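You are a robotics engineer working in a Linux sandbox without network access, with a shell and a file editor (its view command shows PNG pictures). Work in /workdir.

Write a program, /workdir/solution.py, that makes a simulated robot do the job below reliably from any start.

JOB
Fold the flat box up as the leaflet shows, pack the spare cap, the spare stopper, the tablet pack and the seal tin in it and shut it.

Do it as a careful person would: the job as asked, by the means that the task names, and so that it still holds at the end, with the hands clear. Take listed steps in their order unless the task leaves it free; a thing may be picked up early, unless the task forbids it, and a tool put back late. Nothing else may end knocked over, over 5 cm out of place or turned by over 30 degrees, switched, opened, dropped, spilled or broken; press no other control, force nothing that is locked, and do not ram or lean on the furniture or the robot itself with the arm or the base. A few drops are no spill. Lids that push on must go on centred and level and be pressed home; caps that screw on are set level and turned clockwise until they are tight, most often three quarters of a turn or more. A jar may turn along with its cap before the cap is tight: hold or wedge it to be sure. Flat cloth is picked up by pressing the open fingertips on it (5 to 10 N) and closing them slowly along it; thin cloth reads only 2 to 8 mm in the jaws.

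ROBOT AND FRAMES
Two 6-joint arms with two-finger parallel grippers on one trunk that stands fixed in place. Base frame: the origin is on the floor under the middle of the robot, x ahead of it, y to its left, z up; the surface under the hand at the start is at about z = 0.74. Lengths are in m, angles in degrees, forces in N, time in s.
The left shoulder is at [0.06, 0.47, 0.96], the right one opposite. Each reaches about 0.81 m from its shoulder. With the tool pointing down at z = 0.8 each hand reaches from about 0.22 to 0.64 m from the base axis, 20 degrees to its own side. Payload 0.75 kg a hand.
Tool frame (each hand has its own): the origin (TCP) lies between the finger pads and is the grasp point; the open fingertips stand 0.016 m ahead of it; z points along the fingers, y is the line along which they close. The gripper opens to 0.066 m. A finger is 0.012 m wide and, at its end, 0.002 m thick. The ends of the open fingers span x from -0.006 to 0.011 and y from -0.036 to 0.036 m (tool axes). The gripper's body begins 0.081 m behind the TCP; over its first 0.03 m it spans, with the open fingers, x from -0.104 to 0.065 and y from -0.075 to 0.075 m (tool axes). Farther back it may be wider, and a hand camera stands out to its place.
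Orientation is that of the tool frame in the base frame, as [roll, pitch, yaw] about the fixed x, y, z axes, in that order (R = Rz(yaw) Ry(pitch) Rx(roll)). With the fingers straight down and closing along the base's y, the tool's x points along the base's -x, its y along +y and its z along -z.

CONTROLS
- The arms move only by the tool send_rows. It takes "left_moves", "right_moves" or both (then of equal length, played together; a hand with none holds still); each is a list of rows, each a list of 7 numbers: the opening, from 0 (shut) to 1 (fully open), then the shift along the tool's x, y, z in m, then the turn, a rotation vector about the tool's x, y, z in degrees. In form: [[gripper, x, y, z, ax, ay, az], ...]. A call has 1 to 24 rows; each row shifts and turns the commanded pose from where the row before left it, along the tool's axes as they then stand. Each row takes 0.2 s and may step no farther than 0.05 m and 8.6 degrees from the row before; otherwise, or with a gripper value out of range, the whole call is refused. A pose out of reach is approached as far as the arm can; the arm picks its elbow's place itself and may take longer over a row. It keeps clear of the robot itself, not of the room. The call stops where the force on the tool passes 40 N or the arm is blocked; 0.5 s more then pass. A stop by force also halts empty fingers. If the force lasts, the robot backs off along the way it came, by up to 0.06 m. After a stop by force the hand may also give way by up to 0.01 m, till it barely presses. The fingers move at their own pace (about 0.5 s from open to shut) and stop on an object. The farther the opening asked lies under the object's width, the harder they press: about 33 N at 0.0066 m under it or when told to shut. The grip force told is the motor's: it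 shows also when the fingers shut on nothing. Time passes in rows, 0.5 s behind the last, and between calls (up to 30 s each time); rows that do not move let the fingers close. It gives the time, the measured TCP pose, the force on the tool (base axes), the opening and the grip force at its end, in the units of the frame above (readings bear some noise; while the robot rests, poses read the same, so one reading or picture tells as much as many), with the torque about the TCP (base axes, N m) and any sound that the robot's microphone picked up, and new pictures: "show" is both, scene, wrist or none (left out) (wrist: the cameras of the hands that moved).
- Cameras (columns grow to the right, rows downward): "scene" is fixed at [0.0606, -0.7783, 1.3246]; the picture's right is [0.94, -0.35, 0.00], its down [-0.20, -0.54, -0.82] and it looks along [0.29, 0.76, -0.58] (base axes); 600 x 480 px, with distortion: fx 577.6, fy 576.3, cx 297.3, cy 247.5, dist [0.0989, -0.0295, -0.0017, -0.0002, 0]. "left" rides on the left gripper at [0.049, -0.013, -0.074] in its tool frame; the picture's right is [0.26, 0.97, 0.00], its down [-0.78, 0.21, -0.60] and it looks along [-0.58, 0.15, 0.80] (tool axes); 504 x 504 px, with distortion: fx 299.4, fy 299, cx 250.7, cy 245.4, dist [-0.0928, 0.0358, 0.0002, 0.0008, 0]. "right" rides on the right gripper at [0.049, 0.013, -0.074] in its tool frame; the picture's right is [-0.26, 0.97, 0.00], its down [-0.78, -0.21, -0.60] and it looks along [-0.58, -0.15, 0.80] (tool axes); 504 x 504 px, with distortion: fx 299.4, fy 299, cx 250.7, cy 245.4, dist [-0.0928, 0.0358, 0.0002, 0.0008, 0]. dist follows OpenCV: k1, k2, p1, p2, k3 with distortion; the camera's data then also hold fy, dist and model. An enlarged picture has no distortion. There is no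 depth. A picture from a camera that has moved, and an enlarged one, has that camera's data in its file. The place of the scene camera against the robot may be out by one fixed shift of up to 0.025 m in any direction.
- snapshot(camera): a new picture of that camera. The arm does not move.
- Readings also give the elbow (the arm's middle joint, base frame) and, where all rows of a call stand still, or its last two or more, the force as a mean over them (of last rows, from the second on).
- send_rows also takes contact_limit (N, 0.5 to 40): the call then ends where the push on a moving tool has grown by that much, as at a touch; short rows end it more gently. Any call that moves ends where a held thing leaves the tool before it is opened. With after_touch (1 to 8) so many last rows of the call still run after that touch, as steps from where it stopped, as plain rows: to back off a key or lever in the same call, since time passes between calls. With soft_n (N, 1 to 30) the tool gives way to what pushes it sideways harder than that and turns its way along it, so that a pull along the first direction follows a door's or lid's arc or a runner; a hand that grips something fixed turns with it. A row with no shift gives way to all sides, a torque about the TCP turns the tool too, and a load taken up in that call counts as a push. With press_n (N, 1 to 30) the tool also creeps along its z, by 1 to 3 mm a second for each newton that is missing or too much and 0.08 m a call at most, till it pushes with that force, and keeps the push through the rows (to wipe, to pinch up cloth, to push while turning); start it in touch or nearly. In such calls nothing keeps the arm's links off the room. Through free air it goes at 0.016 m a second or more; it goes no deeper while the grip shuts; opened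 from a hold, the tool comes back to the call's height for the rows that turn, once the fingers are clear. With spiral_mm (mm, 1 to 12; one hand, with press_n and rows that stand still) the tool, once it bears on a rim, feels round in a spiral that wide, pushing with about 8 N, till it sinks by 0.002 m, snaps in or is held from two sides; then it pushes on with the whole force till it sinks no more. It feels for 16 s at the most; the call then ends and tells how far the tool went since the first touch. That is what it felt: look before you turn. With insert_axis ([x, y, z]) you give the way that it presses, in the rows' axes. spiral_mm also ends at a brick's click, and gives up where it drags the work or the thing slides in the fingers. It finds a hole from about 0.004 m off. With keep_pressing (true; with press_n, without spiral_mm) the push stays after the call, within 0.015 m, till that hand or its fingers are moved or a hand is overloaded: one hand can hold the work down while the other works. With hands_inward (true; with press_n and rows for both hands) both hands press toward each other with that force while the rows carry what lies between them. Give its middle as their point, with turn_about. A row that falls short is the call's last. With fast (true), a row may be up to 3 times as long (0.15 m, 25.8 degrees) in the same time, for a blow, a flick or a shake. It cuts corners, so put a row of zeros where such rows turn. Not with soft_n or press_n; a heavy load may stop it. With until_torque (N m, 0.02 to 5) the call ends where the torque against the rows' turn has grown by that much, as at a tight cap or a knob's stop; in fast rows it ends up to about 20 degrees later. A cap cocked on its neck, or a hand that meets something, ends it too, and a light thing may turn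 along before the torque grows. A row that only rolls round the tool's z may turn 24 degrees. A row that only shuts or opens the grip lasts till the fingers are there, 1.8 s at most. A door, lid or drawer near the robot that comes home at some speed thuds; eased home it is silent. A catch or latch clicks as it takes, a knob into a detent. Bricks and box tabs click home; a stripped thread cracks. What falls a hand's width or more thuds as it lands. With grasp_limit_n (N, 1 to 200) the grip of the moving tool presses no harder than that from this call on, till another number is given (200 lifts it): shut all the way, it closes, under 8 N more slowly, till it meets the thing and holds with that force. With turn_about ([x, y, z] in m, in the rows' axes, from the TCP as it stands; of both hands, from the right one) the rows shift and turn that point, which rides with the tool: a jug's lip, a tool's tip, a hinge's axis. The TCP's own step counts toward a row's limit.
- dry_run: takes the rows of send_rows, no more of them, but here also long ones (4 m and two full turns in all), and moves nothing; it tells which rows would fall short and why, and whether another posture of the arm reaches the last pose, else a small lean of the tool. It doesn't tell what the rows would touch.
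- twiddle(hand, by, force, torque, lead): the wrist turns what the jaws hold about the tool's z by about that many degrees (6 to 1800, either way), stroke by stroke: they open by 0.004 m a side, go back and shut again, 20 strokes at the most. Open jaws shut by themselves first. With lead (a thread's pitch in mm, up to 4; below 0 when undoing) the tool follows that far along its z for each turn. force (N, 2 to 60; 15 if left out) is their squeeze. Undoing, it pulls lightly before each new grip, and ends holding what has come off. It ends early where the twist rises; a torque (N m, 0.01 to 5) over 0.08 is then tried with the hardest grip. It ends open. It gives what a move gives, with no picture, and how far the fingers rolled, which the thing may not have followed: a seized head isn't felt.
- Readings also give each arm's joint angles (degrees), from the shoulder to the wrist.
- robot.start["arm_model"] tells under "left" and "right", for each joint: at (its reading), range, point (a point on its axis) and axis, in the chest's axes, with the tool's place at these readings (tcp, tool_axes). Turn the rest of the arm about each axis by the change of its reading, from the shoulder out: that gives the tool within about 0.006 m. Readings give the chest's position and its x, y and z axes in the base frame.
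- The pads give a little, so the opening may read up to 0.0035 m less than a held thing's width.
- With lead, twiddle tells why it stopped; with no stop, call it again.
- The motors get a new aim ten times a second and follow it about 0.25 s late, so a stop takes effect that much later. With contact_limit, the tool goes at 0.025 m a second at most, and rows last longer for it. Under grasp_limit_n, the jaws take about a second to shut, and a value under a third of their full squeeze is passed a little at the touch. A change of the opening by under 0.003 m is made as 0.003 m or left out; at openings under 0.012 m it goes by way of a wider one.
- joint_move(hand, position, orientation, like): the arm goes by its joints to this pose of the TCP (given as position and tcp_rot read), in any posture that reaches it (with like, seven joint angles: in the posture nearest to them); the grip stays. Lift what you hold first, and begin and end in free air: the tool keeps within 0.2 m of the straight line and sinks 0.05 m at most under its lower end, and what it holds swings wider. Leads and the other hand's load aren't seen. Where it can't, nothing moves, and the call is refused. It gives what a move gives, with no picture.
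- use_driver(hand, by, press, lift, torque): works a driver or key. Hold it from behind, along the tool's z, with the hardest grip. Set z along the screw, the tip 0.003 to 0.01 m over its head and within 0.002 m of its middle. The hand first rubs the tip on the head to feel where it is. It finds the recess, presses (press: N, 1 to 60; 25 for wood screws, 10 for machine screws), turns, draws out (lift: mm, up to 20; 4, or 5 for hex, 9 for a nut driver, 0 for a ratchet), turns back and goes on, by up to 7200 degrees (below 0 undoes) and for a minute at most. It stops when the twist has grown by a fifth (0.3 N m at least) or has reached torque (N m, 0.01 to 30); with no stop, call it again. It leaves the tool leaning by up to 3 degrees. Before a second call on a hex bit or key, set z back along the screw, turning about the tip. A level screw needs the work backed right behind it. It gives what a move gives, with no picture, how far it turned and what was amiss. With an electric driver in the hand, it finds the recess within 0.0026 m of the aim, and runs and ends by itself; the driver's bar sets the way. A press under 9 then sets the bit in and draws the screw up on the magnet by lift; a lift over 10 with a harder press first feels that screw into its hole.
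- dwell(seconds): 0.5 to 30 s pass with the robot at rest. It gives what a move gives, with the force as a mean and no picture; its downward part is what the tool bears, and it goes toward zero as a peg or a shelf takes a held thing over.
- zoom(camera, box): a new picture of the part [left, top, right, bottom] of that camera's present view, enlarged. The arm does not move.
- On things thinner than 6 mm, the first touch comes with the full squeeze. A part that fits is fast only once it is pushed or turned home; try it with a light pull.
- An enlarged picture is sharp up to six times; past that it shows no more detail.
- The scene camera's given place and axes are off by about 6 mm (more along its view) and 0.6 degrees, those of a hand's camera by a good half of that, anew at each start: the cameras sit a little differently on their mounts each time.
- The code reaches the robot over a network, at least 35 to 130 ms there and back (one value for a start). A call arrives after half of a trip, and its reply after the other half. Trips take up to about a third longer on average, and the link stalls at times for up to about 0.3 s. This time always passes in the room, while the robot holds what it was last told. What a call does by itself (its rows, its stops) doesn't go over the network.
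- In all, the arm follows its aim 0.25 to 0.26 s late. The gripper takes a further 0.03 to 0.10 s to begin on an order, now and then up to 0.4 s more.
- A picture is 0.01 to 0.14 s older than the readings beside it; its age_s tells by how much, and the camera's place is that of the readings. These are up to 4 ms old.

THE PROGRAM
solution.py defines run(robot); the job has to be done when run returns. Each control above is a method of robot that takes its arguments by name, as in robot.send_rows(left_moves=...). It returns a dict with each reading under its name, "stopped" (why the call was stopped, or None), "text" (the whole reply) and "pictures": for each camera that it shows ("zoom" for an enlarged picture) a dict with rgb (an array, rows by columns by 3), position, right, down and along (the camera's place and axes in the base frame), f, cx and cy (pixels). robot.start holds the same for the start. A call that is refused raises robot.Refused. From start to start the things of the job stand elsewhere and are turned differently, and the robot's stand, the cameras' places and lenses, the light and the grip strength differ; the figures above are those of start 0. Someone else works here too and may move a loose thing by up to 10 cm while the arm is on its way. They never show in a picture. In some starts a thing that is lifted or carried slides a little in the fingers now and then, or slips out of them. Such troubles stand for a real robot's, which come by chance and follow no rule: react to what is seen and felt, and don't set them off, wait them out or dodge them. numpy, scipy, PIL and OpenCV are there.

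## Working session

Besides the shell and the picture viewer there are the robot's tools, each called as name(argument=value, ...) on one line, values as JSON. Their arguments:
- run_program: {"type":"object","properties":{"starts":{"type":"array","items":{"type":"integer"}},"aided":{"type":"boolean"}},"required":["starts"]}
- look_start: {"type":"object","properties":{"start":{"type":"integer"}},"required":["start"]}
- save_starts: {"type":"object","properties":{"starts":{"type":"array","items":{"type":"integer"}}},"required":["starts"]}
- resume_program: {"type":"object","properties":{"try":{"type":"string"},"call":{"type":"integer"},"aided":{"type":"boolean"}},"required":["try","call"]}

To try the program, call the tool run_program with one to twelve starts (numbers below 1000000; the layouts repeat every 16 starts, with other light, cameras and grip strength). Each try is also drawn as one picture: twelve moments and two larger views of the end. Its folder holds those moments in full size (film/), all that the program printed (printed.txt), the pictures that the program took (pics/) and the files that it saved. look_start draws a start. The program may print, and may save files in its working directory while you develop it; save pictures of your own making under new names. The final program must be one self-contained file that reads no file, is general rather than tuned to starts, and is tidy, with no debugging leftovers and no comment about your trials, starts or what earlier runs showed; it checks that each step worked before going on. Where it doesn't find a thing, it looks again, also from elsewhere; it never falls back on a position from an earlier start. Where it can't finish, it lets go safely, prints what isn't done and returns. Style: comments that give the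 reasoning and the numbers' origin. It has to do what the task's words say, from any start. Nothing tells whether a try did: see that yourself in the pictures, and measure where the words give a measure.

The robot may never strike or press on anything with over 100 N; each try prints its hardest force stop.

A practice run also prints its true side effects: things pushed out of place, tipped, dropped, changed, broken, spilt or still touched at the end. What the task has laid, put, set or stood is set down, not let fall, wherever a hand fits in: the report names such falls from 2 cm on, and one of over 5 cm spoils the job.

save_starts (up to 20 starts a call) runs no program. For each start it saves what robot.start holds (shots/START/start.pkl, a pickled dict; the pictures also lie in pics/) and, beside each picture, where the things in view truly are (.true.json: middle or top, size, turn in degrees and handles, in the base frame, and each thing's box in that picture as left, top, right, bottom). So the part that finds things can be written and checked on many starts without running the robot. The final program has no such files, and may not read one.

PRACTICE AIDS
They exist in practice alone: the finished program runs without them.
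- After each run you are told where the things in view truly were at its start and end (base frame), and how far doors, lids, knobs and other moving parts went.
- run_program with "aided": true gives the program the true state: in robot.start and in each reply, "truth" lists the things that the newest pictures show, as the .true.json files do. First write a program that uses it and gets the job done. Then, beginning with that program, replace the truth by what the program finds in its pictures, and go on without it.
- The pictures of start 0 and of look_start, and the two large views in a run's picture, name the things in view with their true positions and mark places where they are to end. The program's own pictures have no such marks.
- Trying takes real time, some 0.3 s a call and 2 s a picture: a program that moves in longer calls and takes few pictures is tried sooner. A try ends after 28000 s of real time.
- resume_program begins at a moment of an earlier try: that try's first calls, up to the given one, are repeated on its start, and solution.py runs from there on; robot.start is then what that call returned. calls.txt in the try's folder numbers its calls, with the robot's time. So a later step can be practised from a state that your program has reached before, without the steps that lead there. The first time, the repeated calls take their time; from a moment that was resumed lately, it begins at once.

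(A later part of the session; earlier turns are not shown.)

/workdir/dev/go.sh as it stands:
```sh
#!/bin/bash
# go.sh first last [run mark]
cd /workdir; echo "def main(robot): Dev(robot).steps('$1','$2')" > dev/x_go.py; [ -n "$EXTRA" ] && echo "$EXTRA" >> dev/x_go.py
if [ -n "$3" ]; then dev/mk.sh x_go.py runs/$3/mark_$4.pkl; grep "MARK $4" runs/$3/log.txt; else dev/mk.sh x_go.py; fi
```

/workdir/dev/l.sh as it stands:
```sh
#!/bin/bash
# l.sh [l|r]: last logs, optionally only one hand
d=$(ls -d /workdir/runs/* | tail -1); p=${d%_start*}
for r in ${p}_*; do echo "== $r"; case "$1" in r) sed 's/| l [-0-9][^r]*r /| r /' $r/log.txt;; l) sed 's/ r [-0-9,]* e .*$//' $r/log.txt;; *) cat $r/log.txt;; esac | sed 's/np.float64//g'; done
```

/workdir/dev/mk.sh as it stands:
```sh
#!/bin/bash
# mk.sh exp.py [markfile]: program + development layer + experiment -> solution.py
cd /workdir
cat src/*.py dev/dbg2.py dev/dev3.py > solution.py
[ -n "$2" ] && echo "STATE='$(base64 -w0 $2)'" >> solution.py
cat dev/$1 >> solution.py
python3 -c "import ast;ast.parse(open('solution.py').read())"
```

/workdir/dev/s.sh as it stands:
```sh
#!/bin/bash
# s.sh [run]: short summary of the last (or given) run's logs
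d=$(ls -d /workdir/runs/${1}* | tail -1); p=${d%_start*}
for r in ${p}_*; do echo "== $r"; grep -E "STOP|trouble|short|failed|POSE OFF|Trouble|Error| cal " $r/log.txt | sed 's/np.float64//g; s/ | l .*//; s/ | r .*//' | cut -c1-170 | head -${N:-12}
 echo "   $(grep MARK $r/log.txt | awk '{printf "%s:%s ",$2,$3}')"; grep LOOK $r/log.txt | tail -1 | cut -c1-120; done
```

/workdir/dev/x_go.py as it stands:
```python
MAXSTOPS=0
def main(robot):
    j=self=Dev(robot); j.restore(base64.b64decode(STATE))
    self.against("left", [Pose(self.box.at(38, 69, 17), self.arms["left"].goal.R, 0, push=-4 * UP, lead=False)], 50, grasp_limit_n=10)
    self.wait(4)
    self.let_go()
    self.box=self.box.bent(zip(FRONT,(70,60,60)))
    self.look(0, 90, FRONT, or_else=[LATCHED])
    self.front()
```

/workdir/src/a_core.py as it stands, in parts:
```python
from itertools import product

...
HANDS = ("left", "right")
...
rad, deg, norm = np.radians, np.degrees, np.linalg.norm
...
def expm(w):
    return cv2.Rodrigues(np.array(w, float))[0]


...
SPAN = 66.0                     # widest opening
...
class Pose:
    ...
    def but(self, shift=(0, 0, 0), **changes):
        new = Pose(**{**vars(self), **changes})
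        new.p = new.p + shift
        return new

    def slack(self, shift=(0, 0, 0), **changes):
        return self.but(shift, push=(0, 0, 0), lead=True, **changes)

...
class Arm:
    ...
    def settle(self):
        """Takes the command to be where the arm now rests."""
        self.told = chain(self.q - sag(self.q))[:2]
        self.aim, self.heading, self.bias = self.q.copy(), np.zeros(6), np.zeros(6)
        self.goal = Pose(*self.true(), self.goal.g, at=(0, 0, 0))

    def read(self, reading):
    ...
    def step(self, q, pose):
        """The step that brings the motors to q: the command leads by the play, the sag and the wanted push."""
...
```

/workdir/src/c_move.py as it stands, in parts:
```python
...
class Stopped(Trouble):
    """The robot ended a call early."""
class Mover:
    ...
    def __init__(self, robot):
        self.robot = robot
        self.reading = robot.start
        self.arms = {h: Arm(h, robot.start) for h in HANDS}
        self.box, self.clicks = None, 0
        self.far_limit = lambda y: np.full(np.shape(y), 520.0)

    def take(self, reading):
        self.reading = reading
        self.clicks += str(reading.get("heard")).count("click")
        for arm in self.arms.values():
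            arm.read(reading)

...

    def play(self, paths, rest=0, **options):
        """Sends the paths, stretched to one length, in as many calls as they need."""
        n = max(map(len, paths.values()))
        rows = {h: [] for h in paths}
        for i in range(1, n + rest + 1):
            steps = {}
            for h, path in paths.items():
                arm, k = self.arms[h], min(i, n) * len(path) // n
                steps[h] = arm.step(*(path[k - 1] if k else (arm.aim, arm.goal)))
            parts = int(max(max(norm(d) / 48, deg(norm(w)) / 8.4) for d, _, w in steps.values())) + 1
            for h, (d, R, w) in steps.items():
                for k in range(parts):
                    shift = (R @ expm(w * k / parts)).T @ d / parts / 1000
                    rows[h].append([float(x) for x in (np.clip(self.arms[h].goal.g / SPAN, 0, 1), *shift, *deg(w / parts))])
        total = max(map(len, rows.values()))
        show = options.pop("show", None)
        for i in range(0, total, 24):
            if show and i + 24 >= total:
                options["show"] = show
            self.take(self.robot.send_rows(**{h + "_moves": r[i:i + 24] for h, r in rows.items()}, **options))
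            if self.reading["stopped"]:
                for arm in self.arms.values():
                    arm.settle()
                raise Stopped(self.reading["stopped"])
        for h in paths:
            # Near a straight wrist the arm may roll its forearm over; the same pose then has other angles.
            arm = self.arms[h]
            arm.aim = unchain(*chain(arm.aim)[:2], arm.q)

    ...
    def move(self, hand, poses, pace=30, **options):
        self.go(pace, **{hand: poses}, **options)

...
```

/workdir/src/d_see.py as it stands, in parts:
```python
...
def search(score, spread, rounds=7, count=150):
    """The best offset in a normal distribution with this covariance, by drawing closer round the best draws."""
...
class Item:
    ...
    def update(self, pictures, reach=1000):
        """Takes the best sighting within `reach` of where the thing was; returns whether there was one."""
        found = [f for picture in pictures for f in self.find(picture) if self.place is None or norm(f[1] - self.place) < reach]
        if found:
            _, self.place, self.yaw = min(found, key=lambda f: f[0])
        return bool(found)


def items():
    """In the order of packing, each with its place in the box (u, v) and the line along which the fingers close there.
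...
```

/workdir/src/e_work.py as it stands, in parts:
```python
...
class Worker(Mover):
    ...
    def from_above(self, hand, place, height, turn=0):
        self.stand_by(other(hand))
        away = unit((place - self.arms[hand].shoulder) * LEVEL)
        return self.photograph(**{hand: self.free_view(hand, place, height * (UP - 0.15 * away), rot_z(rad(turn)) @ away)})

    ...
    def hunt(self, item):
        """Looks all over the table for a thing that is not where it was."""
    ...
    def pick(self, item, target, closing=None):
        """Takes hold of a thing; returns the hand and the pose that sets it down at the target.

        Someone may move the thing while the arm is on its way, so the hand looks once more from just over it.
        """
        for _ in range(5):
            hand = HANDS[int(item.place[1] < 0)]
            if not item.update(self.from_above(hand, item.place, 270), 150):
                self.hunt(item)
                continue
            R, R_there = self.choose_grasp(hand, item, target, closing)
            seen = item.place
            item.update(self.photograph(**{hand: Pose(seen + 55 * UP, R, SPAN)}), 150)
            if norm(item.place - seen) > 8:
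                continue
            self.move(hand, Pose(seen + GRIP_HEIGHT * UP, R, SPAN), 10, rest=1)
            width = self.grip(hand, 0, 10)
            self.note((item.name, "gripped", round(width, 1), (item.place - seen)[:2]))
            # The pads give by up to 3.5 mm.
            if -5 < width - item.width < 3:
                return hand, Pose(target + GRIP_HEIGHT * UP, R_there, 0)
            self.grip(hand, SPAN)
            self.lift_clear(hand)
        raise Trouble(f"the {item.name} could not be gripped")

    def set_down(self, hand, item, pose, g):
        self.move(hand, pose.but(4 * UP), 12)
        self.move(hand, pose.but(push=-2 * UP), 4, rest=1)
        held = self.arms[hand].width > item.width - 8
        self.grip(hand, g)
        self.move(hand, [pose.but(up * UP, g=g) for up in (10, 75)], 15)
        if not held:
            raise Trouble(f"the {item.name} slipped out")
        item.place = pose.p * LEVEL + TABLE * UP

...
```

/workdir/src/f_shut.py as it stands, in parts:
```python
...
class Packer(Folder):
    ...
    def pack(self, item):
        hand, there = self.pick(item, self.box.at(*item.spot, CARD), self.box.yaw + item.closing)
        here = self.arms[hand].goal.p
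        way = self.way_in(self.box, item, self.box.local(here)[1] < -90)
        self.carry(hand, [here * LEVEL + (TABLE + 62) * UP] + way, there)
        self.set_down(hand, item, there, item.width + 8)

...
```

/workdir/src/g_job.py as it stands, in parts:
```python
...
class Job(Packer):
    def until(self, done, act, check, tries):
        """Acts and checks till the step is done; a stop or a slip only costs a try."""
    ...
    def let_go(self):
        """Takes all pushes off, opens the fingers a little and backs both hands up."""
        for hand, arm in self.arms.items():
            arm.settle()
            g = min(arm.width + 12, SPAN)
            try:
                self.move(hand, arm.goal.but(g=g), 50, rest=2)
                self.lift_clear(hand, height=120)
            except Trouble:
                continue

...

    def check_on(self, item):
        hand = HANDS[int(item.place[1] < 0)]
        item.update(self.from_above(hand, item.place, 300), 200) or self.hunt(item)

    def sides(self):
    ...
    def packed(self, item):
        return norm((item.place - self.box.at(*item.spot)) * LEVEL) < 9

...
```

resume_program(try="062_start0", call=374, aided=true)

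```text
start 0: the program ran to its end; ended at 1113 s after 51 calls; force stops 0; side effects: sp box front is still touched; sp box inner is still touched; picture: runs/066_start0/film.png
truly, at the start (base frame, m): flat box middle [0.297, 0.01, 0.741], turned 176.0 degrees; spare cap middle [0.323, 0.334, 0.752], turned 43.0 degrees; flat box inside top [0.297, 0.009, 0.743], turned 176.0 degrees; spare stopper middle [0.47, 0.203, 0.753], turned -141.0 degrees; tablet pack middle [0.313, -0.411, 0.75], turned -31.0 degrees; seal tin middle [0.435, -0.381, 0.749], turned 35.0 degrees; flat box lid middle [0.285, -0.176, 0.741], turned to 0.0 degrees (shut 90.0, open 0.0); flat box back wall middle [0.291, -0.085, 0.741], turned to -0.0 degrees (shut 90.0, open 0.0); flat box left lid wing middle [0.388, -0.185, 0.741], turned to 0.0 degrees (shut 90.0, open 0.0); flat box front wall middle [0.304, 0.106, 0.741], turned to -0.0 degrees (shut 90.0, open 0.0); flat box left back ear middle [0.404, -0.092, 0.741], turned to 0.0 degrees (shut 90.0, open 0.0); flat box wall top middle [0.305, 0.131, 0.741], turned to -0.0 degrees (shut 90.0, open 0.0); flat box inner wall middle [0.307, 0.155, 0.741], turned to 0.0 degrees (shut 90.0, open 0.0); flat box left front ear middle [0.416, 0.1, 0.741], turned to -0.0 degrees (shut 90.0, open 0.0); flat box lid flap middle [0.279, -0.262, 0.741], turned to 0.0 degrees (shut 90.0, open 0.0); flat box left side middle [0.41, 0.003, 0.741], turned to 0.0 degrees (shut 90.0, open 0.0)
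truly, at the end (base frame, m): flat box middle [0.397, 0.03, 0.741], turned 172.0 degrees; flat box inside top [0.397, 0.028, 0.743], turned 172.0 degrees; spare stopper middle [0.469, 0.433, 0.753], turned -111.0 degrees; tablet pack middle [0.313, -0.411, 0.75], turned -31.0 degrees; seal tin middle [0.436, -0.434, 0.749], turned 20.0 degrees; flat box right front ear middle [0.343, 0.109, 0.764], turned to 90.6 degrees (shut 90.0, open 0.0); flat box wall top middle [0.407, 0.1, 0.785], turned to 78.9 degrees (shut 90.0, open 0.0); flat box inner wall middle [0.406, 0.089, 0.766], turned to 80.9 degrees (shut 90.0, open 0.0); flat box front wall middle [0.408, 0.103, 0.763], turned to 89.4 degrees (shut 90.0, open 0.0); flat box right side middle [0.306, 0.043, 0.763], turned to 88.3 degrees (shut 90.0, open 0.0); flat box left side middle [0.488, 0.016, 0.763], turned to 88.3 degrees (shut 90.0, open 0.0); flat box left back ear middle [0.454, -0.051, 0.764], turned to 87.0 degrees (shut 90.0, open 0.0); flat box right back ear middle [0.319, -0.033, 0.764], turned to 84.1 degrees (shut 90.0, open 0.0); flat box back wall middle [0.383, -0.065, 0.742], turned to 0.0 degrees (shut 90.0, open 0.0); flat box lid middle [0.37, -0.155, 0.742], turned to -0.0 degrees (shut 90.0, open 0.0); flat box right lid wing middle [0.267, -0.142, 0.742], turned to 0.4 degrees (shut 90.0, open 0.0)
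truly, parts that move: flat box lid turns from 90 (shut) to 0 (open) degrees: 0 at the start, -0.1 to 0 on the way, -0 at the end; flat box back wall turns from 90 (shut) to 0 (open) degrees: -0 at the start, -0 to 0.1 on the way, 0 at the end; flat box left lid wing turns from 90 (shut) to 0 (open) degrees: 0 at the start, 0 to 0.2 on the way, 0.2 at the end; flat box front wall turns from 90 (shut) to 0 (open) degrees: -0 at the start, -0 to 91 on the way, 89.4 at the end; flat box left back ear turns from 90 (shut) to 0 (open) degrees: 0 at the start, 0 to 87.1 on the way, 87 at the end; flat box wall top turns from 90 (shut) to 0 (open) degrees: -0 at the start, -0 to 78.9 on the way, 78.9 at the end; flat box inner wall turns from 90 (shut) to 0 (open) degrees: 0 at the start, 0 to 96.9 on the way, 80.9 at the end; flat box left front ear turns from 90 (shut) to 0 (open) degrees: -0 at the start, -0 to 122.8 on the way, 90.7 at the end
```

```bash
cd /workdir; dev/l.sh | cut -c1-200
```

```text
== /workdir/runs/066_start0
383 ('short', 'right', array([ -4.3, -16.7, -29.2])) | front=51 top=42 inner=53 sideN=76 frontEN=90 backEN=84 sideF=77 frontEF=89 backEF=87 | d 5,-4 1 | 
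385 LOOK [390.8  15.1] -4.7 front=51 top=46(42) inner=55(53)
385 ('arrange', 10, 25, array([398.,  28.]), -13) | frontEN=85 frontEF=84 | d 1,0 -0 | 
392 slid |  | d -3,2 5 | l -3,-6,4 e -5,-3,-1 F 0,-6,10 w31 r 7,-183,5 e 5,-3,0 F 2,-8,10 w29
397 LOOK [396.1  30.4] -8.0 frontEN=92(85)
402 clamped | sideN=92 frontEN=90 | d -5,-1 1 | r -96,-16,5 e -9,-4,1 F -5,-11,23 w2
405 hooked | front=91 inner=55 sideF=84 frontEF=121 | d -5,-1 1 | l 40,34,46 e 2,-4,4 F -9,10,2 w41 r -96,-15,5 e -9,-3,0 F -2,-5,23 w2
406 (89, 92, 45) | inner=65 frontEN=100 sideF=92 frontEF=123 | d -5,-1 1 | l 41,36,38 e 3,-8,17 F -6,-1,17 w38 r -96,-15,5 e -9,-3,0 F -1,1,23 w2
407 (90, 92, 60) | top=39 inner=71 frontEN=95 frontEF=121 | d -5,-1 1 | l 41,40,38 e 3,-11,22 F -2,-3,24 w37 r -96,-15,5 e -9,-3,0 F -1,1,24 w2
408 pinched | inner=75 frontEF=117 | d -4,-1 0 | l 41,56,36 e 3,-13,19 F -2,0,19 w36 r -96,-15,5 e -9,-3,0 F -2,-1,23 w2
415 ('pressed', 0) | top=47 inner=71 sideN=85 frontEN=93 frontEF=110 | d -1,2 0 | l 44,59,33 e 6,-10,16 F 1,-1,12 w35 r -60,71,51 e -0,2,2 F 2,13,27 w0
417 ('opened', 0) | top=56 inner=64 frontEN=95 frontEF=108 | d -1,2 0 | l 44,59,32 e 6,-10,15 F 2,-2,11 w35 r -60,70,50 e -0,1,1 F 0,1,27 w0
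421 ('pressed', 0) | top=52 inner=77 frontEF=103 | d -1,2 0 | l 44,61,29 e 6,-8,12 F 7,-5,11 w30 r -60,70,50 e -0,1,1 F -0,-2,29 w0
423 ('opened', 0) | top=56 frontEF=100 | d -1,2 0 | l 44,63,29 e 6,-6,12 F -0,1,11 w27 r -60,69,50 e -0,0,1 F 0,-7,27 w0
   STOP 425 stopped in row 3 (left hand): the held thing left the tool; the commanded pose is now the measured one
```

```bash
cd /workdir; python3 - <<'E'
def sub(p,a,b,n=1):
    s=open(p).read(); assert s.count(a)>=1,(p,a); open(p,'w').write(s.replace(a,b,n))
sub('src/c_move.py','''        self.box, self.clicks = None, 0
''','''        self.box, self.clicks, self.loaded = None, 0, False
''')
s=open('src/c_move.py').read()
a=s.index('    def play(self'); b=s.index('        for h in paths:\n            # Near a straight')
s=s[:a]+'''    def play(self, paths, rest=0, show=None, **options):
        """Sends the paths, stretched to one length, in as many calls as they need."""
        n = max(map(len, paths.values()))
        rows, shares = {h: [] for h in paths}, []
        for i in range(1, n + rest + 1):
            steps = {}
            for h, path in paths.items():
                arm, k = self.arms[h], min(i, n) * len(path) // n
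                steps[h] = arm.step(*(path[k - 1] if k else (arm.aim, arm.goal)))
            parts = int(max(max(norm(d) / 48, deg(norm(w)) / 8.4) for d, _, w in steps.values())) + 1
            shares += [(min(i, n) - 1) / n] * parts
            for h, (d, R, w) in steps.items():
                for k in range(parts):
                    shift = (R @ expm(w * k / parts)).T @ d / parts / 1000
                    rows[h].append([float(x) for x in (np.clip(self.arms[h].goal.g / SPAN, 0, 1), *shift, *deg(w / parts))])
        for i in range(0, len(shares), 24):
            last = {"show": show} if show and i + 24 >= len(shares) else {}
            self.take(self.robot.send_rows(**{h + "_moves": r[i:i + 24] for h, r in rows.items()}, **options, **last))
            why = self.reading["stopped"]
            if why:
                # Any stop takes the commands of both hands back to where they are.
                still = {h: [(arm.aim, arm.goal)] for h, arm in self.arms.items() if h not in paths}
                for arm in self.arms.values():
                    arm.settle()
                lost = re.search(r"row (\\d+).*left the tool", why)
                if self.loaded or not lost:
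                    raise Stopped(why)
                # Card that only ceases to press on a finger is no loss: both hands go on.
                if still:
                    self.play(still)
                share = shares[min(i + int(lost[1]), len(shares)) - 1]
                return self.play({h: path[int(share * len(path)):] for h, path in paths.items()}, rest, show, **options)
'''+s[b:]
open('src/c_move.py','w').write(s)
sub('src/a_core.py','from itertools import product','import re\nfrom itertools import product')
sub('src/e_work.py','''            if -5 < width - item.width < 3:
                return''','''            self.loaded = -5 < width - item.width < 3
            if self.loaded:
                return''')
sub('src/e_work.py','''        held = self.arms[hand].width > item.width - 8
''','''        held, self.loaded = self.arms[hand].width > item.width - 8, False
''')
sub('src/g_job.py','''        for hand, arm in self.arms.items():
            arm.settle()
            g =''','''        self.loaded = False
        for hand, arm in self.arms.items():
            arm.settle()
            g =''')
E
sed -n '/def let_go/,/continue/p' src/g_job.py
```

```text
    def let_go(self):
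        """Takes all pushes off, opens the fingers a little and backs both hands up."""
        self.loaded = False
        for hand, arm in self.arms.items():
            arm.settle()
            g = min(arm.width + 12, SPAN)
            try:
                self.move(hand, arm.goal.but(g=g), 50, rest=2)
                self.lift_clear(hand, height=120)
            except Trouble:
                continue
```

```bash
cd /workdir; python3 - <<'E'
def sub(p,a,b,n=1):
    s=open(p).read(); assert s.count(a)>=1,(p,a); open(p,'w').write(s.replace(a,b,n))
sub('src/g_job.py','''            arm.settle()
            g = min(arm.width + 12, SPAN)
            try:
                self.move(hand, arm.goal.but(g=g), 50, rest=2)
''','''            try:
                self.move(hand, arm.goal.slack(g=min(arm.width + 12, SPAN)), 50, rest=2)
''')
E
grep -n "def fill" -B4 -A6 src/g_job.py; grep -n "self.loaded\|clicks" src/*.py | cut -c1-140; grep -c "self.fine" src/f_fold.py
```

```text
66-
67-    def packed(self, item):
68-        return norm((item.place - self.box.at(*item.spot)) * LEVEL) < 9
69-
70:    def fill(self):
71-        for item in self.items:
72-            self.until(lambda: self.packed(item), lambda: self.pack(item), lambda: self.check_on(item), 5)
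73-        self.look(0, -40, ["back", "lid"])
74-
75-    def shut(self):
76-        def check():
src/c_move.py:21:        self.box, self.clicks, self.loaded = None, 0, False
src/c_move.py:26:        self.clicks += str(reading.get("heard")).count("click")
src/c_move.py:115:                if self.loaded or not lost:
src/e_work.py:156:            self.loaded = -5 < width - item.width < 3
src/e_work.py:157:            if self.loaded:
src/e_work.py:166:        held, self.loaded = self.arms[hand].width > item.width - 8, False
src/f_fold.py:283:        self.box, self.clicks = self.box.bent(zip(FRONT, (89, 80, 95))), 0
src/f_fold.py:294:            self.note(("pressed", self.clicks))
src/f_fold.py:297:            self.note(("opened", self.clicks))
src/f_fold.py:298:            if self.clicks > 1:
src/g_job.py:23:        self.loaded = False
0
```

```bash
cd /workdir; python3 - <<'E'
def sub(p,a,b,n=1):
    s=open(p).read(); assert s.count(a)>=1,(p,a); open(p,'w').write(s.replace(a,b,n))
sub('src/g_job.py','''        for item in self.items:
            self.until(lambda: self.packed(item), lambda: self.pack(item), lambda: self.check_on(item), 5)
''','''        def pack_all():
            for item in self.items:
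                self.until(lambda: self.packed(item), lambda: self.pack(item), lambda: self.check_on(item), 4)

        self.until(lambda: all(map(self.packed, self.items)), pack_all, lambda: self.check_on(*self.items), 2)
''')
sub('src/g_job.py','''    def check_on(self, item):
        hand = HANDS[int(item.place[1] < 0)]
        item.update(self.from_above(hand, item.place, 300), 200) or self.hunt(item)
''','''    def check_on(self, *things):
        place = np.mean([item.place for item in things], axis=0)
        pictures = self.from_above(HANDS[int(place[1] < -60)], place, 300)
        for item in things:
            item.update(pictures, 200) or self.hunt(item)
''')
E
EXTRA="MAXSTOPS=4" dev/go.sh survey shut
```

```text
(no output)
```

run_program(starts=[0,3,7,10], aided=true)

```text
start 0: the program ran to its end; ended at 906 s after 354 calls; force stops 1, the hardest at 40 N; side effects: none; picture: runs/067_start0/film.png
truly, at the start (base frame, m): flat box middle [0.297, 0.01, 0.741], turned 176.0 degrees; spare cap middle [0.323, 0.334, 0.752], turned 43.0 degrees; flat box inside top [0.297, 0.009, 0.743], turned 176.0 degrees; spare stopper middle [0.47, 0.203, 0.753], turned -141.0 degrees; tablet pack middle [0.313, -0.411, 0.75], turned -31.0 degrees; seal tin middle [0.435, -0.381, 0.749], turned 35.0 degrees; flat box lid middle [0.285, -0.176, 0.741], turned to 0.0 degrees (shut 90.0, open 0.0); flat box back wall middle [0.291, -0.085, 0.741], turned to -0.0 degrees (shut 90.0, open 0.0); flat box left lid wing middle [0.388, -0.185, 0.741], turned to 0.0 degrees (shut 90.0, open 0.0); flat box front wall middle [0.304, 0.106, 0.741], turned to -0.0 degrees (shut 90.0, open 0.0); flat box left back ear middle [0.404, -0.092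, 0.741], turned to 0.0 degrees (shut 90.0, open 0.0); flat box wall top middle [0.305, 0.131, 0.741], turned to -0.0 degrees (shut 90.0, open 0.0); flat box inner wall middle [0.307, 0.155, 0.741], turned to 0.0 degrees (shut 90.0, open 0.0); flat box left front ear middle [0.416, 0.1, 0.741], turned to -0.0 degrees (shut 90.0, open 0.0); flat box lid flap middle [0.279, -0.262, 0.741], turned to 0.0 degrees (shut 90.0, open 0.0); flat box left side middle [0.41, 0.003, 0.741], turned to 0.0 degrees (shut 90.0, open 0.0)
truly, at the end (base frame, m): flat box middle [0.388, 0.014, 0.742], turned 176.0 degrees; flat box inside top [0.388, 0.012, 0.743], turned 176.0 degrees; spare stopper middle [0.472, 0.435, 0.753], turned -111.0 degrees; tablet pack middle [0.313, -0.411, 0.75], turned -31.0 degrees; seal tin middle [0.435, -0.435, 0.749], turned 20.0 degrees; flat box wall top middle [0.393, 0.085, 0.785], turned to 88.2 degrees (shut 90.0, open 0.0); flat box left back ear middle [0.45, -0.064, 0.763], turned to 85.0 degrees (shut 90.0, open 0.0); flat box front wall middle [0.393, 0.088, 0.763], turned to 89.3 degrees (shut 90.0, open 0.0); flat box inner wall middle [0.393, 0.081, 0.764], turned to 90.9 degrees (shut 90.0, open 0.0); flat box left side middle [0.48, 0.007, 0.763], turned to 89.1 degrees (shut 90.0, open 0.0); flat box right front ear middle [0.329, 0.089, 0.763], turned to 89.5 degrees (shut 90.0, open 0.0); flat box left front ear middle [0.458, 0.08, 0.763], turned to 89.5 degrees (shut 90.0, open 0.0); flat box right back ear middle [0.315, -0.054, 0.763], turned to 84.2 degrees (shut 90.0, open 0.0); flat box back wall middle [0.381, -0.082, 0.742], turned to -0.0 degrees (shut 90.0, open 0.0); flat box right side middle [0.296, 0.021, 0.763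], turned to 89.1 degrees (shut 90.0, open 0.0); flat box lid middle [0.374, -0.172, 0.741], turned to -0.0 degrees (shut 90.0, open 0.0)
truly, parts that move: flat box lid turns from 90 (shut) to 0 (open) degrees: 0 at the start, -0.1 to 0 on the way, -0 at the end; flat box back wall turns from 90 (shut) to 0 (open) degrees: -0 at the start, -0.1 to 0.3 on the way, -0 at the end; flat box left lid wing turns from 90 (shut) to 0 (open) degrees: 0 at the start, 0 to 0.1 on the way, 0.1 at the end; flat box front wall turns from 90 (shut) to 0 (open) degrees: -0 at the start, -1.3 to 90.7 on the way, 89.3 at the end; flat box left back ear turns from 90 (shut) to 0 (open) degrees: 0 at the start, -1.5 to 147.6 on the way, 85 at the end; flat box wall top turns from 90 (shut) to 0 (open) degrees: -0 at the start, -0 to 88.2 on the way, 88.2 at the end; flat box inner wall turns from 90 (shut) to 0 (open) degrees: 0 at the start, 0 to 110 on the way, 90.9 at the end; flat box left front ear turns from 90 (shut) to 0 (open) degrees: -0 at the start, -1.1 to 147.7 on the way, 89.5 at the end

start 3: the program ran to its end; ended at 1105 s after 439 calls; force stops 0; side effects: none; picture: runs/067_start3/film.png
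truly, at the start (base frame, m): flat box middle [0.422, -0.094, 0.741], turned 165.0 degrees; spare cap middle [0.324, 0.174, 0.752], turned -91.0 degrees; flat box inside top [0.421, -0.095, 0.743], turned 165.0 degrees; spare stopper middle [0.487, 0.231, 0.753], turned -48.0 degrees; tablet pack middle [0.417, -0.468, 0.75], turned -54.0 degrees; seal tin middle [0.646, -0.362, 0.749], turned -36.0 degrees; flat box lid middle [0.374, -0.274, 0.741], turned to -0.0 degrees (shut 90.0, open 0.0); flat box lid flap middle [0.352, -0.357, 0.741], turned to 0.0 degrees (shut 90.0, open 0.0); flat box right lid wing middle [0.274, -0.25, 0.741], turned to 0.0 degrees (shut 90.0, open 0.0); flat box back wall middle [0.397, -0.186, 0.741], turned to -0.0 degrees (shut 90.0, open 0.0); flat box left lid wing middle [0.473, -0.303, 0.741], turned to 0.0 degrees (shut 90.0, open 0.0); flat box right back ear middle [0.288, -0.157, 0.741], turned to 0.0 degrees (shut 90.0, open 0.0); flat box right front ear middle [0.337, 0.03, 0.741], turned to -0.0 degrees (shut 90.0, open 0.0); flat box left back ear middle [0.507, -0.214, 0.741], turned to 0.0 degrees (shut 90.0, open 0.0); flat box inner wall middle [0.459, 0.047, 0.741], turned to 0.0 degrees (shut 90.0, open 0.0); flat box wall top middle [0.453, 0.023, 0.741], turned to -0.0 degrees (shut 90.0, open 0.0)
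truly, at the end (base frame, m): flat box middle [0.41, 0.015, 0.742], turned -176.0 degrees; spare cap middle [0.326, 0.432, 0.752], turned -46.0 degrees; flat box inside top [0.41, 0.013, 0.743], turned -176.0 degrees; spare stopper middle [0.486, 0.431, 0.753], turned -33.0 degrees; tablet pack middle [0.399, -0.496, 0.75], turned -1.0 degrees; seal tin middle [0.556, -0.437, 0.749], turned -51.0 degrees; flat box wall top middle [0.405, 0.086, 0.785], turned to 87.8 degrees (shut 90.0, open 0.0); flat box left back ear middle [0.483, -0.053, 0.763], turned to 85.5 degrees (shut 90.0, open 0.0); flat box left front ear middle [0.47, 0.09, 0.763], turned to 89.5 degrees (shut 90.0, open 0.0); flat box front wall middle [0.405, 0.089, 0.763], turned to 89.3 degrees (shut 90.0, open 0.0); flat box inner wall middle [0.406, 0.082, 0.764], turned to 91.2 degrees (shut 90.0, open 0.0); flat box right back ear middle [0.349, -0.062, 0.763], turned to 86.1 degrees (shut 90.0, open 0.0); flat box left side middle [0.502, 0.022, 0.763], turned to 89.1 degrees (shut 90.0, open 0.0); flat box back wall middle [0.417, -0.08, 0.742], turned to -0.0 degrees (shut 90.0, open 0.0); flat box right side middle [0.319, 0.009, 0.763], turned to 90.9 degrees (shut 90.0, open 0.0); flat box lid middle [0.423, -0.171, 0.741], turned to 0.0 degrees (shut 90.0, open 0.0)
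truly, parts that move: flat box lid turns from 90 (shut) to 0 (open) degrees: -0 at the start, -0.1 to -0 on the way, 0 at the end; flat box lid flap turns from 90 (shut) to 0 (open) degrees: 0 at the start, 0 to 0.1 on the way, 0 at the end; flat box right lid wing turns from 90 (shut) to 0 (open) degrees: 0 at the start, 0 to 0.2 on the way, 0.2 at the end; flat box back wall turns from 90 (shut) to 0 (open) degrees: -0 at the start, -0 to 1.4 on the way, -0 at the end; flat box left lid wing turns from 90 (shut) to 0 (open) degrees: 0 at the start, 0 to 0.1 on the way, 0.1 at the end; flat box right back ear turns from 90 (shut) to 0 (open) degrees: 0 at the start, -1.5 to 149.4 on the way, 86.1 at the end; flat box right front ear turns from 90 (shut) to 0 (open) degrees: -0 at the start, -1.5 to 152.5 on the way, 89.6 at the end; flat box left back ear turns from 90 (shut) to 0 (open) degrees: 0 at the start, -0.9 to 148.5 on the way, 85.5 at the end

start 7: the program ran to its end; ended at 849 s after 336 calls; force stops 2, the hardest at 40 N; side effects: none; picture: runs/067_start7/film.png
truly, at the start (base frame, m): flat box middle [0.262, 0.054, 0.741], turned -142.0 degrees; spare cap middle [0.294, 0.502, 0.752], turned -33.0 degrees; flat box inside top [0.263, 0.052, 0.743], turned -142.0 degrees; spare stopper middle [0.512, 0.422, 0.753], turned -165.0 degrees; tablet pack middle [0.311, -0.273, 0.75], turned 162.0 degrees; seal tin middle [0.468, -0.297, 0.749], turned -6.0 degrees; flat box back wall middle [0.321, -0.022, 0.741], turned to -0.0 degrees (shut 90.0, open 0.0); flat box right back ear middle [0.232, -0.091, 0.741], turned to 0.0 degrees (shut 90.0, open 0.0); flat box lid middle [0.377, -0.093, 0.741], turned to 0.0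 degrees (shut 90.0, open 0.0); flat box right lid wing middle [0.297, -0.159, 0.741], turned to 0.0 degrees (shut 90.0, open 0.0); flat box right side middle [0.173, -0.016, 0.741], turned to 0.0 degrees (shut 90.0, open 0.0); flat box left back ear middle [0.409, 0.049, 0.741], turned to 0.0 degrees (shut 90.0, open 0.0); flat box left front ear middle [0.29, 0.2, 0.741], turned to -0.0 degrees (shut 90.0, open 0.0); flat box left lid wing middle [0.46, -0.031, 0.741], turned to 0.0 degrees (shut 90.0, open 0.0); flat box left side middle [0.351, 0.124, 0.741], turned to 0.0 degrees (shut 90.0, open 0.0); flat box lid flap middle [0.43, -0.16, 0.741], turned to 0.0 degrees (shut 90.0, open 0.0)
truly, at the end (base frame, m): flat box middle [0.419, 0.001, 0.742], turned -172.0 degrees; spare cap middle [0.294, 0.502, 0.752], turned -33.0 degrees; flat box inside top [0.419, -0.001, 0.743], turned -172.0 degrees; tablet pack middle [0.314, -0.432, 0.75], turned -179.0 degrees; seal tin middle [0.468, -0.43, 0.749], turned -30.0 degrees; flat box inner wall middle [0.399, 0.144, 0.747], turned to 14.8 degrees (shut 90.0, open 0.0); flat box wall top middle [0.402, 0.121, 0.742], turned to 0.1 degrees (shut 90.0, open 0.0); flat box front wall middle [0.406, 0.096, 0.742], turned to -0.0 degrees (shut 90.0, open 0.0); flat box right front ear middle [0.338, 0.061, 0.77], turned to 90.0 degrees (shut 90.0, open 0.0); flat box left front ear middle [0.481, 0.084, 0.771], turned to 84.8 degrees (shut 90.0, open 0.0); flat box right side middle [0.322, -0.013, 0.762], turned to 71.7 degrees (shut 90.0, open 0.0); flat box left side middle [0.517, 0.015, 0.762], turned to 70.6 degrees (shut 90.0, open 0.0); flat box right back ear middle [0.355, -0.08, 0.769], turned to 88.6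 degrees (shut 90.0, open 0.0); flat box left back ear middle [0.504, -0.06, 0.77], turned to 86.7 degrees (shut 90.0, open 0.0); flat box back wall middle [0.433, -0.094, 0.742], turned to -0.0 degrees (shut 90.0, open 0.0); flat box lid middle [0.446, -0.183, 0.741], turned to 0.0 degrees (shut 90.0, open 0.0)
truly, parts that move: flat box back wall turns from 90 (shut) to 0 (open) degrees: -0 at the start, -0 to 1 on the way, -0 at the end; flat box right back ear turns from 90 (shut) to 0 (open) degrees: 0 at the start, -2.3 to 153.5 on the way, 88.6 at the end; flat box lid turns from 90 (shut) to 0 (open) degrees: 0 at the start, 0 to 0 on the way, 0 at the end; flat box right lid wing turns from 90 (shut) to 0 (open) degrees: 0 at the start, 0 to 0.1 on the way, 0 at the end; flat box right side turns from 90 (shut) to 0 (open) degrees: 0 at the start, 0 to 135.5 on the way, 71.7 at the end; flat box left back ear turns from 90 (shut) to 0 (open) degrees: 0 at the start, -0.6 to 150 on the way, 86.7 at the end; flat box left front ear turns from 90 (shut) to 0 (open) degrees: -0 at the start, -0.3 to 149.4 on the way, 84.8 at the end; flat box left lid wing turns from 90 (shut) to 0 (open) degrees: 0 at the start, 0 to 0.1 on the way, 0.1 at the end

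start 10: the program ran to its end; ended at 2088 s after 793 calls; force stops 0; side effects: none; picture: runs/067_start10/film.png
truly, at the start (base frame, m): flat box middle [0.482, 0.003, 0.741], turned 179.0 degrees; spare cap middle [0.469, 0.332, 0.752], turned -46.0 degrees; flat box inside top [0.482, 0.002, 0.743], turned 179.0 degrees; spare stopper middle [0.555, 0.281, 0.753], turned -69.0 degrees; tablet pack middle [0.461, -0.352, 0.75], turned -155.0 degrees; seal tin middle [0.664, -0.297, 0.749], turned -140.0 degrees; flat box right front ear middle [0.371, 0.104, 0.741], turned to -0.0 degrees (shut 90.0, open 0.0); flat box right side middle [0.369, 0.006, 0.741], turned to 0.0 degrees (shut 90.0, open 0.0); flat box right lid wing middle [0.375, -0.183, 0.741], turned to 0.0 degrees (shut 90.0, open 0.0); flat box right back ear middle [0.367, -0.089, 0.741], turned to 0.0 degrees (shut 90.0, open 0.0); flat box front wall middle [0.484, 0.099, 0.741], turned to -0.0 degrees (shut 90.0, open 0.0); flat box wall top middle [0.485, 0.124, 0.741], turned to -0.0 degrees (shut 90.0, open 0.0); flat box inner wall middle [0.485, 0.148, 0.741], turned to 0.0 degrees (shut 90.0, open 0.0); flat box lid middle [0.478, -0.183, 0.741], turned to 0.0 degrees (shut 90.0, open 0.0); flat box back wall middle [0.48, -0.092, 0.741], turned to -0.0 degrees (shut 90.0, open 0.0); flat box lid flap middle [0.476, -0.269, 0.741], turned to 0.0 degrees (shut 90.0, open 0.0)
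truly, at the end (base frame, m): flat box inside top [0.403, 0.037, 0.743], turned -178.0 degrees; flat box wall top middle [0.4, 0.11, 0.785], turned to 90.1 degrees (shut 90.0, open 0.0); flat box front wall middle [0.4, 0.113, 0.763], turned to 89.3 degrees (shut 90.0, open 0.0); flat box inner wall middle [0.401, 0.106, 0.763], turned to 88.9 degrees (shut 90.0, open 0.0); flat box lid flap middle [0.401, 0.101, 0.761], turned to 84.1 degrees (shut 90.0, open 0.0); flat box lid middle [0.403, 0.032, 0.781], turned to 95.4 degrees (shut 90.0, open 0.0); flat box back wall middle [0.405, -0.036, 0.763], turned to 87.3 degrees (shut 90.0, open 0.0); flat box right lid wing middle [0.319, 0.031, 0.765], turned to 99.4 degrees (shut 90.0, open 0.0); flat box right side middle [0.311, 0.036, 0.763], turned to 89.6 degrees (shut 90.0, open 0.0); flat box left lid wing middle [0.487, 0.036, 0.765], turned to 100.0 degrees (shut 90.0, open 0.0); flat box left side middle [0.494, 0.042, 0.763], turned to 89.6 degrees (shut 90.0, open 0.0)
truly, parts that move: flat box right front ear turns from 90 (shut) to 0 (open) degrees: -0 at the start, -1.3 to 158.4 on the way, 89.5 at the end; flat box right side turns from 90 (shut) to 0 (open) degrees: 0 at the start, 0 to 134.9 on the way, 89.6 at the end; flat box right lid wing turns from 90 (shut) to 0 (open) degrees: 0 at the start, 0 to 172 on the way, 99.4 at the end; flat box right back ear turns from 90 (shut) to 0 (open) degrees: 0 at the start, -1.3 to 153.2 on the way, 89.4 at the end; flat box front wall turns from 90 (shut) to 0 (open) degrees: -0 at the start, -3.4 to 90.8 on the way, 89.3 at the end; flat box wall top turns from 90 (shut) to 0 (open) degrees: -0 at the start, -0.1 to 91.9 on the way, 90.1 at the end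; flat box inner wall turns from 90 (shut) to 0 (open) degrees: 0 at the start, 0 to 110.2 on the way, 88.9 at the end; flat box lid turns from 90 (shut) to 0 (open) degrees: 0 at the start, -0.2 to 95.4 on the way, 95.4 at the end
```

```bash
cd /workdir; dev/s.sh
```

```text
== /workdir/runs/067_start0
58 cal 22 chi 1.9 blank [295.2  12.3] -4.0 front 165.0 back [508. 505. 505. 811. 811.] [('ack', [311.0, -409.0]), ('tin', [432.0, -380.0]), ('cap', [322.0, 335.0]), ('per
   STOP 183 stopped in row 16 (left hand): the force on the tool passed its limit at 40 N (the readings are from after the
183 ('trouble', 'stopped in row 16 (left hand): the force on the tool passed its limit at 40 N (the readings are from after the stop); the commanded pose is now the me') 
353 ('short', 'left', array([24.3, 30.3,  2.3])) | top=88 inner=91 | d 1,-1 1 | 
   STOP 354 stopped in row 6 (left hand): the arm was blocked (hand on the other arm); the commanded pose is now the measu
   survey:58 clear_table:104 sides:175 ears:292 
352 LOOK [385.6  17.2] -4.5 front=90 top=89 inner=94(91)
== /workdir/runs/067_start10
58 cal 22 chi 2.1 blank [486.2  12.2] -0.5 front 324.0 back [811. 811. 811. 811. 811.] [('ack', [469.0, -344.0]), ('tin', [672.0, -285.0]), ('cap', [470.0, 338.0]), ('per
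205 LOOK [500.9  41.2] -4.2 sideN=9 POSE OFF [ 1.  -3.1] 0.3
221 LOOK [500.7  39.7] -4.5 sideN=77 POSE OFF [ 1.7 -2.6] 0.0
517 LOOK [464.6  51.3] 2.3 front=53(50) top=34(29) inner=9(18) sideN=70(92) POSE OFF [-1.3  4.3] 0.8
   survey:58 clear_table:118 sides:221 ears:479 front:541 wings:622 flap:651 back:690 fill:761 shut:793 
793 LOOK [406.8  48.7] 2.7 back=89 lid=91(95) flap=85 wingN=108(99) backEF=84(89)
== /workdir/runs/067_start3
58 cal 22 chi 1.1 blank [416.3 -91.7] -14.7 front 264.0 back [811. 679. 709. 760. 811.] [('ack', [413.0, -468.0]), ('tin', [640.0, -360.0]), ('cap', [320.0, 177.0]), ('pe
437 ('short', 'left', array([22.6, 31.6,  1. ])) |  | d -2,-2 0 | 
438 ('short', 'left', array([23.3, 28. ,  0.1])) |  | d -2,-2 0 | 
439 ('short', 'left', array([23.4, 27.8,  0.1])) |  | d -2,-2 0 | 
    raise Trouble(f"the {hand} hand does not get to {pose.p.round()}")
<run_path>.Trouble: the left hand does not get to [ 378.  169. 1030.]
   survey:58 clear_table:118 sides:212 ears:344 
436 LOOK [405.5  18.9] 4.0 front=90 top=85(88) inner=94(91)
== /workdir/runs/067_start7
58 cal 22 chi 1.3 blank [259.2  50. ] 37.7 front 162.0 back [739. 811. 607. 565. 553.] [('ack', [306.0, -278.0]), ('tin', [462.0, -301.0]), ('cap', [296.0, 499.0]), ('per
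   STOP 81 stopped in row 7 (right hand): the held thing left the tool; the commanded pose is now the measured one
81 ('trouble', 'stopped in row 7 (right hand): the held thing left the tool; the commanded pose is now the measured one') |  | d 0,0 0
   STOP 317 stopped in row 24 (left hand): the force on the tool passed its limit at 40 N (the readings are from after the
317 ('trouble', 'stopped in row 24 (left hand): the force on the tool passed its limit at 40 N (the readings are from after the stop); the commanded pose is now the me') 
   STOP 332 stopped in row 24 (left hand): the force on the tool passed its limit at 40 N (the readings are from after the
332 ('trouble', 'stopped in row 24 (left hand): the force on the tool passed its limit at 40 N (the readings are from after the stop); the commanded pose is now the me') 
    raise Trouble(f"the {arm.name} arm finds no free way to {pose.p.round()}")
<run_path>.Trouble: the left arm finds no free way to [ 372.  282. 1030.]
   survey:58 clear_table:123 sides:226 ears:309 
324 LOOK [413.1   3. ] 7.2 front=2 top=2 inner=2(7)
```

```bash
cd /workdir; f(){ sed 's/np.float64//g' runs/067_start$1/log.txt | awk -v a=$2 -v b=$3 '($1+0>=a && $1+0<=b)' | cut -c1-190; }; echo S0; f 0 176 196; f 0 300 360; echo S7; f 7 64 104; f 7 309 340; echo S10; f 10 222 330 | grep -v "begun\|held"
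```

```text
S0
182 begun | sideN=94 frontEN=23 | d 1,-0 0 | l -85,104,39 e 1,-2,-1 F -8,5,1 w0 r -0,-30,6 e -0,0,0 F -1,-2,20 w30
183 ('trouble', 'stopped in row 16 (left hand): the force on the tool passed its limit at 40 N (the readings are from after the stop); the commanded pose is now the me') | top=2 frontEN=40 |
191 LOOK [414.7  10.5] -11.2 frontEN=18
191 ('arrange', -1, 6, array([378.,  38.]), 0) | sideN=77 frontEN=18 | d 1,1 0 | 
302 LOOK [389.6  29.6] -5.1 
308 ('squeezed', (-2.5), 0, array([ 2.1, -0.7]), 16.0) |  | d -1,2 0 | l -1,112,2 e -1,2,-1 F 1,-0,28 w58
311 ('peak', 12.9) | top=8 inner=33 | d 1,-3 0 | l 2,110,1 e 2,2,-2 F -7,16,31 w45
316 LOOK [389.9  23. ] -5.5 front=0 top=9(1) inner=3(12)
321 clamped | top=1 inner=12 sideN=92 | d -4,-1 1 | r -95,-15,5 e -8,-3,0 F -6,-12,27 w2
324 under |  | d -3,-0 1 | l 44,173,2 e 6,15,1 F -12,11,13 w36 r -94,-15,5 e -7,-3,-0 F -3,-6,25 w2
327 rolled | front=90 top=68 inner=40 frontEN=90 sideF=89 frontEF=105 | d -2,0 -0 | l 36,39,41 e -2,3,-5 F -8,5,9 w36 r -93,-14,5 e -6,-2,0 F -2,-2,28 w2
331 LOOK [386.7  24.1] -5.3 front=49 top=39(36) inner=11(19) sideN=70(92)
334 hooked | inner=67 sideF=87 frontEF=93 | d 2,0 0 | l 39,43,25 e 1,5,-5 F -8,4,6 w45 r -89,-14,5 e -6,-1,-0 F -3,-4,24 w2
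335 (89, 92, 45) | front=87 top=75 inner=73 frontEF=89 | d 2,0 0 | l 39,51,20 e 1,7,-2 F -7,4,5 w40 r -89,-14,5 e -6,-1,-0 F -1,1,24 w2
336 (90, 92, 60) | top=77 inner=78 | d 2,2 0 | l 38,54,17 e 0,3,1 F 0,-3,6 w30 r -89,-13,5 e -6,-1,-0 F -2,1,24 w2
337 pinched | inner=90 | d 2,2 1 | l 38,70,15 e 0,1,-2 F 7,-3,5 w17 r -89,-13,5 e -6,-1,-0 F -3,-6,23 w2
344 ('pressed', 0) | front=91 top=72 inner=108 sideN=88 sideF=88 | d 2,-3 0 | l 38,69,15 e -0,-0,-2 F -1,2,0 w9 r -61,71,49 e -1,2,0 F 1,3,28 w0
346 ('opened', 2) | top=86 inner=93 | d 2,-3 0 | l 37,69,15 e -1,-0,-2 F -1,1,-0 w18 r -61,70,48 e -1,1,-1 F 2,4,26 w0
352 LOOK [385.6  17.2] -4.5 front=90 top=89 inner=94(91)
353 ('short', 'left', array([24.3, 30.3,  2.3])) | top=88 inner=91 | d 1,-1 1 | 
S7
64 ('spare stopper', 'gripped', 37.6, array([1.2, 0.1])) |  | d 0,0 0 | l 423,135,5 e -1,-0,-2 F -3,3,3 w38
79 ('seal tin', 'gripped', 48.6, array([-0. ,  0.5])) |  | d 0,0 0 | r -55,-401,5 e -0,2,-2 F 1,-1,4 w49
81 ('trouble', 'stopped in row 7 (right hand): the held thing left the tool; the commanded pose is now the measured one') |  | d 0,0 0 | r -124,-492,58 e 0,0,0 F -1,2,-1 w29
94 ('seal tin', 'gripped', 48.6, array([-0. ,  0.3])) |  | d 0,0 0 | r -104,-467,6 e -1,1,-1 F 2,-1,5 w49
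309 LOOK [409.2   7.3] 6.2 backEF=88
315 ('squeezed', (-2.2), 0, array([3.2, 0.7]), 12.9) | top=2 backEF=87 | d 0,2 0 | l -2,112,3 e -2,2,0 F -3,4,25 w60
317 ('trouble', 'stopped in row 24 (left hand): the force on the tool passed its limit at 40 N (the readings are from after the stop); the commanded pose is now the me') | top=0 inner=7 | d 
324 LOOK [413.1   3. ] 7.2 front=2 top=2 inner=2(7)
330 ('squeezed', (-2.5), 0, array([3.6, 0.6]), 12.5) |  | d -1,1 0 | l -1,112,3 e -1,2,0 F -1,1,27 w58
332 ('trouble', 'stopped in row 24 (left hand): the force on the tool passed its limit at 40 N (the readings are from after the stop); the commanded pose is now the me') | inner=15 | d 2,-5 
S10
227 slid |  | d 7,6 -2 | l -0,-3,4 e 6,7,-1 F 12,-6,11 w29 r -6,-189,5 e 1,-2,0 F 10,5,10 w31
233 LOOK [454.7  32.9] -3.6 
247 LOOK [460.4  28.8] -4.2 frontEN=90
247 ('arrange', -8, 11, array([448.,  28.]), -2) | sideN=70 frontEN=91 | d -1,1 -0 | 
254 slid |  | d 3,3 -2 | l -0,-5,4 e 4,3,-1 F 13,-7,10 w31 r -3,-184,5 e 0,1,0 F 10,7,10 w31
260 LOOK [449.6  30.4] -3.5 
274 LOOK [430.9  24.5] 1.8 frontEF=6
274 ('arrange', -5, 11, array([448.,  28.]), -2) | sideF=78 frontEF=5 | d -2,2 -0 | 
281 slid |  | d -2,0 2 | l 2,-7,4 e -3,-0,-1 F -13,6,13 w30 r 7,-187,5 e 2,-3,0 F -7,-6,9 w32
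286 LOOK [445.8  27.5] 0.3 
286 ('arrange', 6, 11, array([448.,  28.]), -2) |  | d 0,1 0 | 
291 slid |  | d -2,0 2 | l -2,-8,4 e -3,-0,-1 F -7,5,10 w30 r 4,-186,5 e 3,-1,0 F 8,2,11 w31
296 LOOK [446.2  27.9] 0.2 
310 LOOK [429.1  21.9] 5.0 frontEF=9
310 ('arrange', -5, 11, array([448.,  28.]), -2) | sideF=78 frontEF=7 | d -2,1 -0 | 
317 slid |  | d -6,-1 4 | l -1,-9,4 e -6,-3,-1 F -14,6,14 w30 r 8,-187,5 e 3,-4,0 F -5,-7,10 w30
322 LOOK [442.7  26. ] 2.9 
322 ('arrange', -5, 11, array([448.,  28.]), -2) |  | d 0,2 -0 | 
328 slid |  | d -5,-1 4 | l -5,-10,4 e -6,-3,-1 F -10,4,14 w30 r 8,-188,5 e 6,-4,0 F 12,4,8 w30
```

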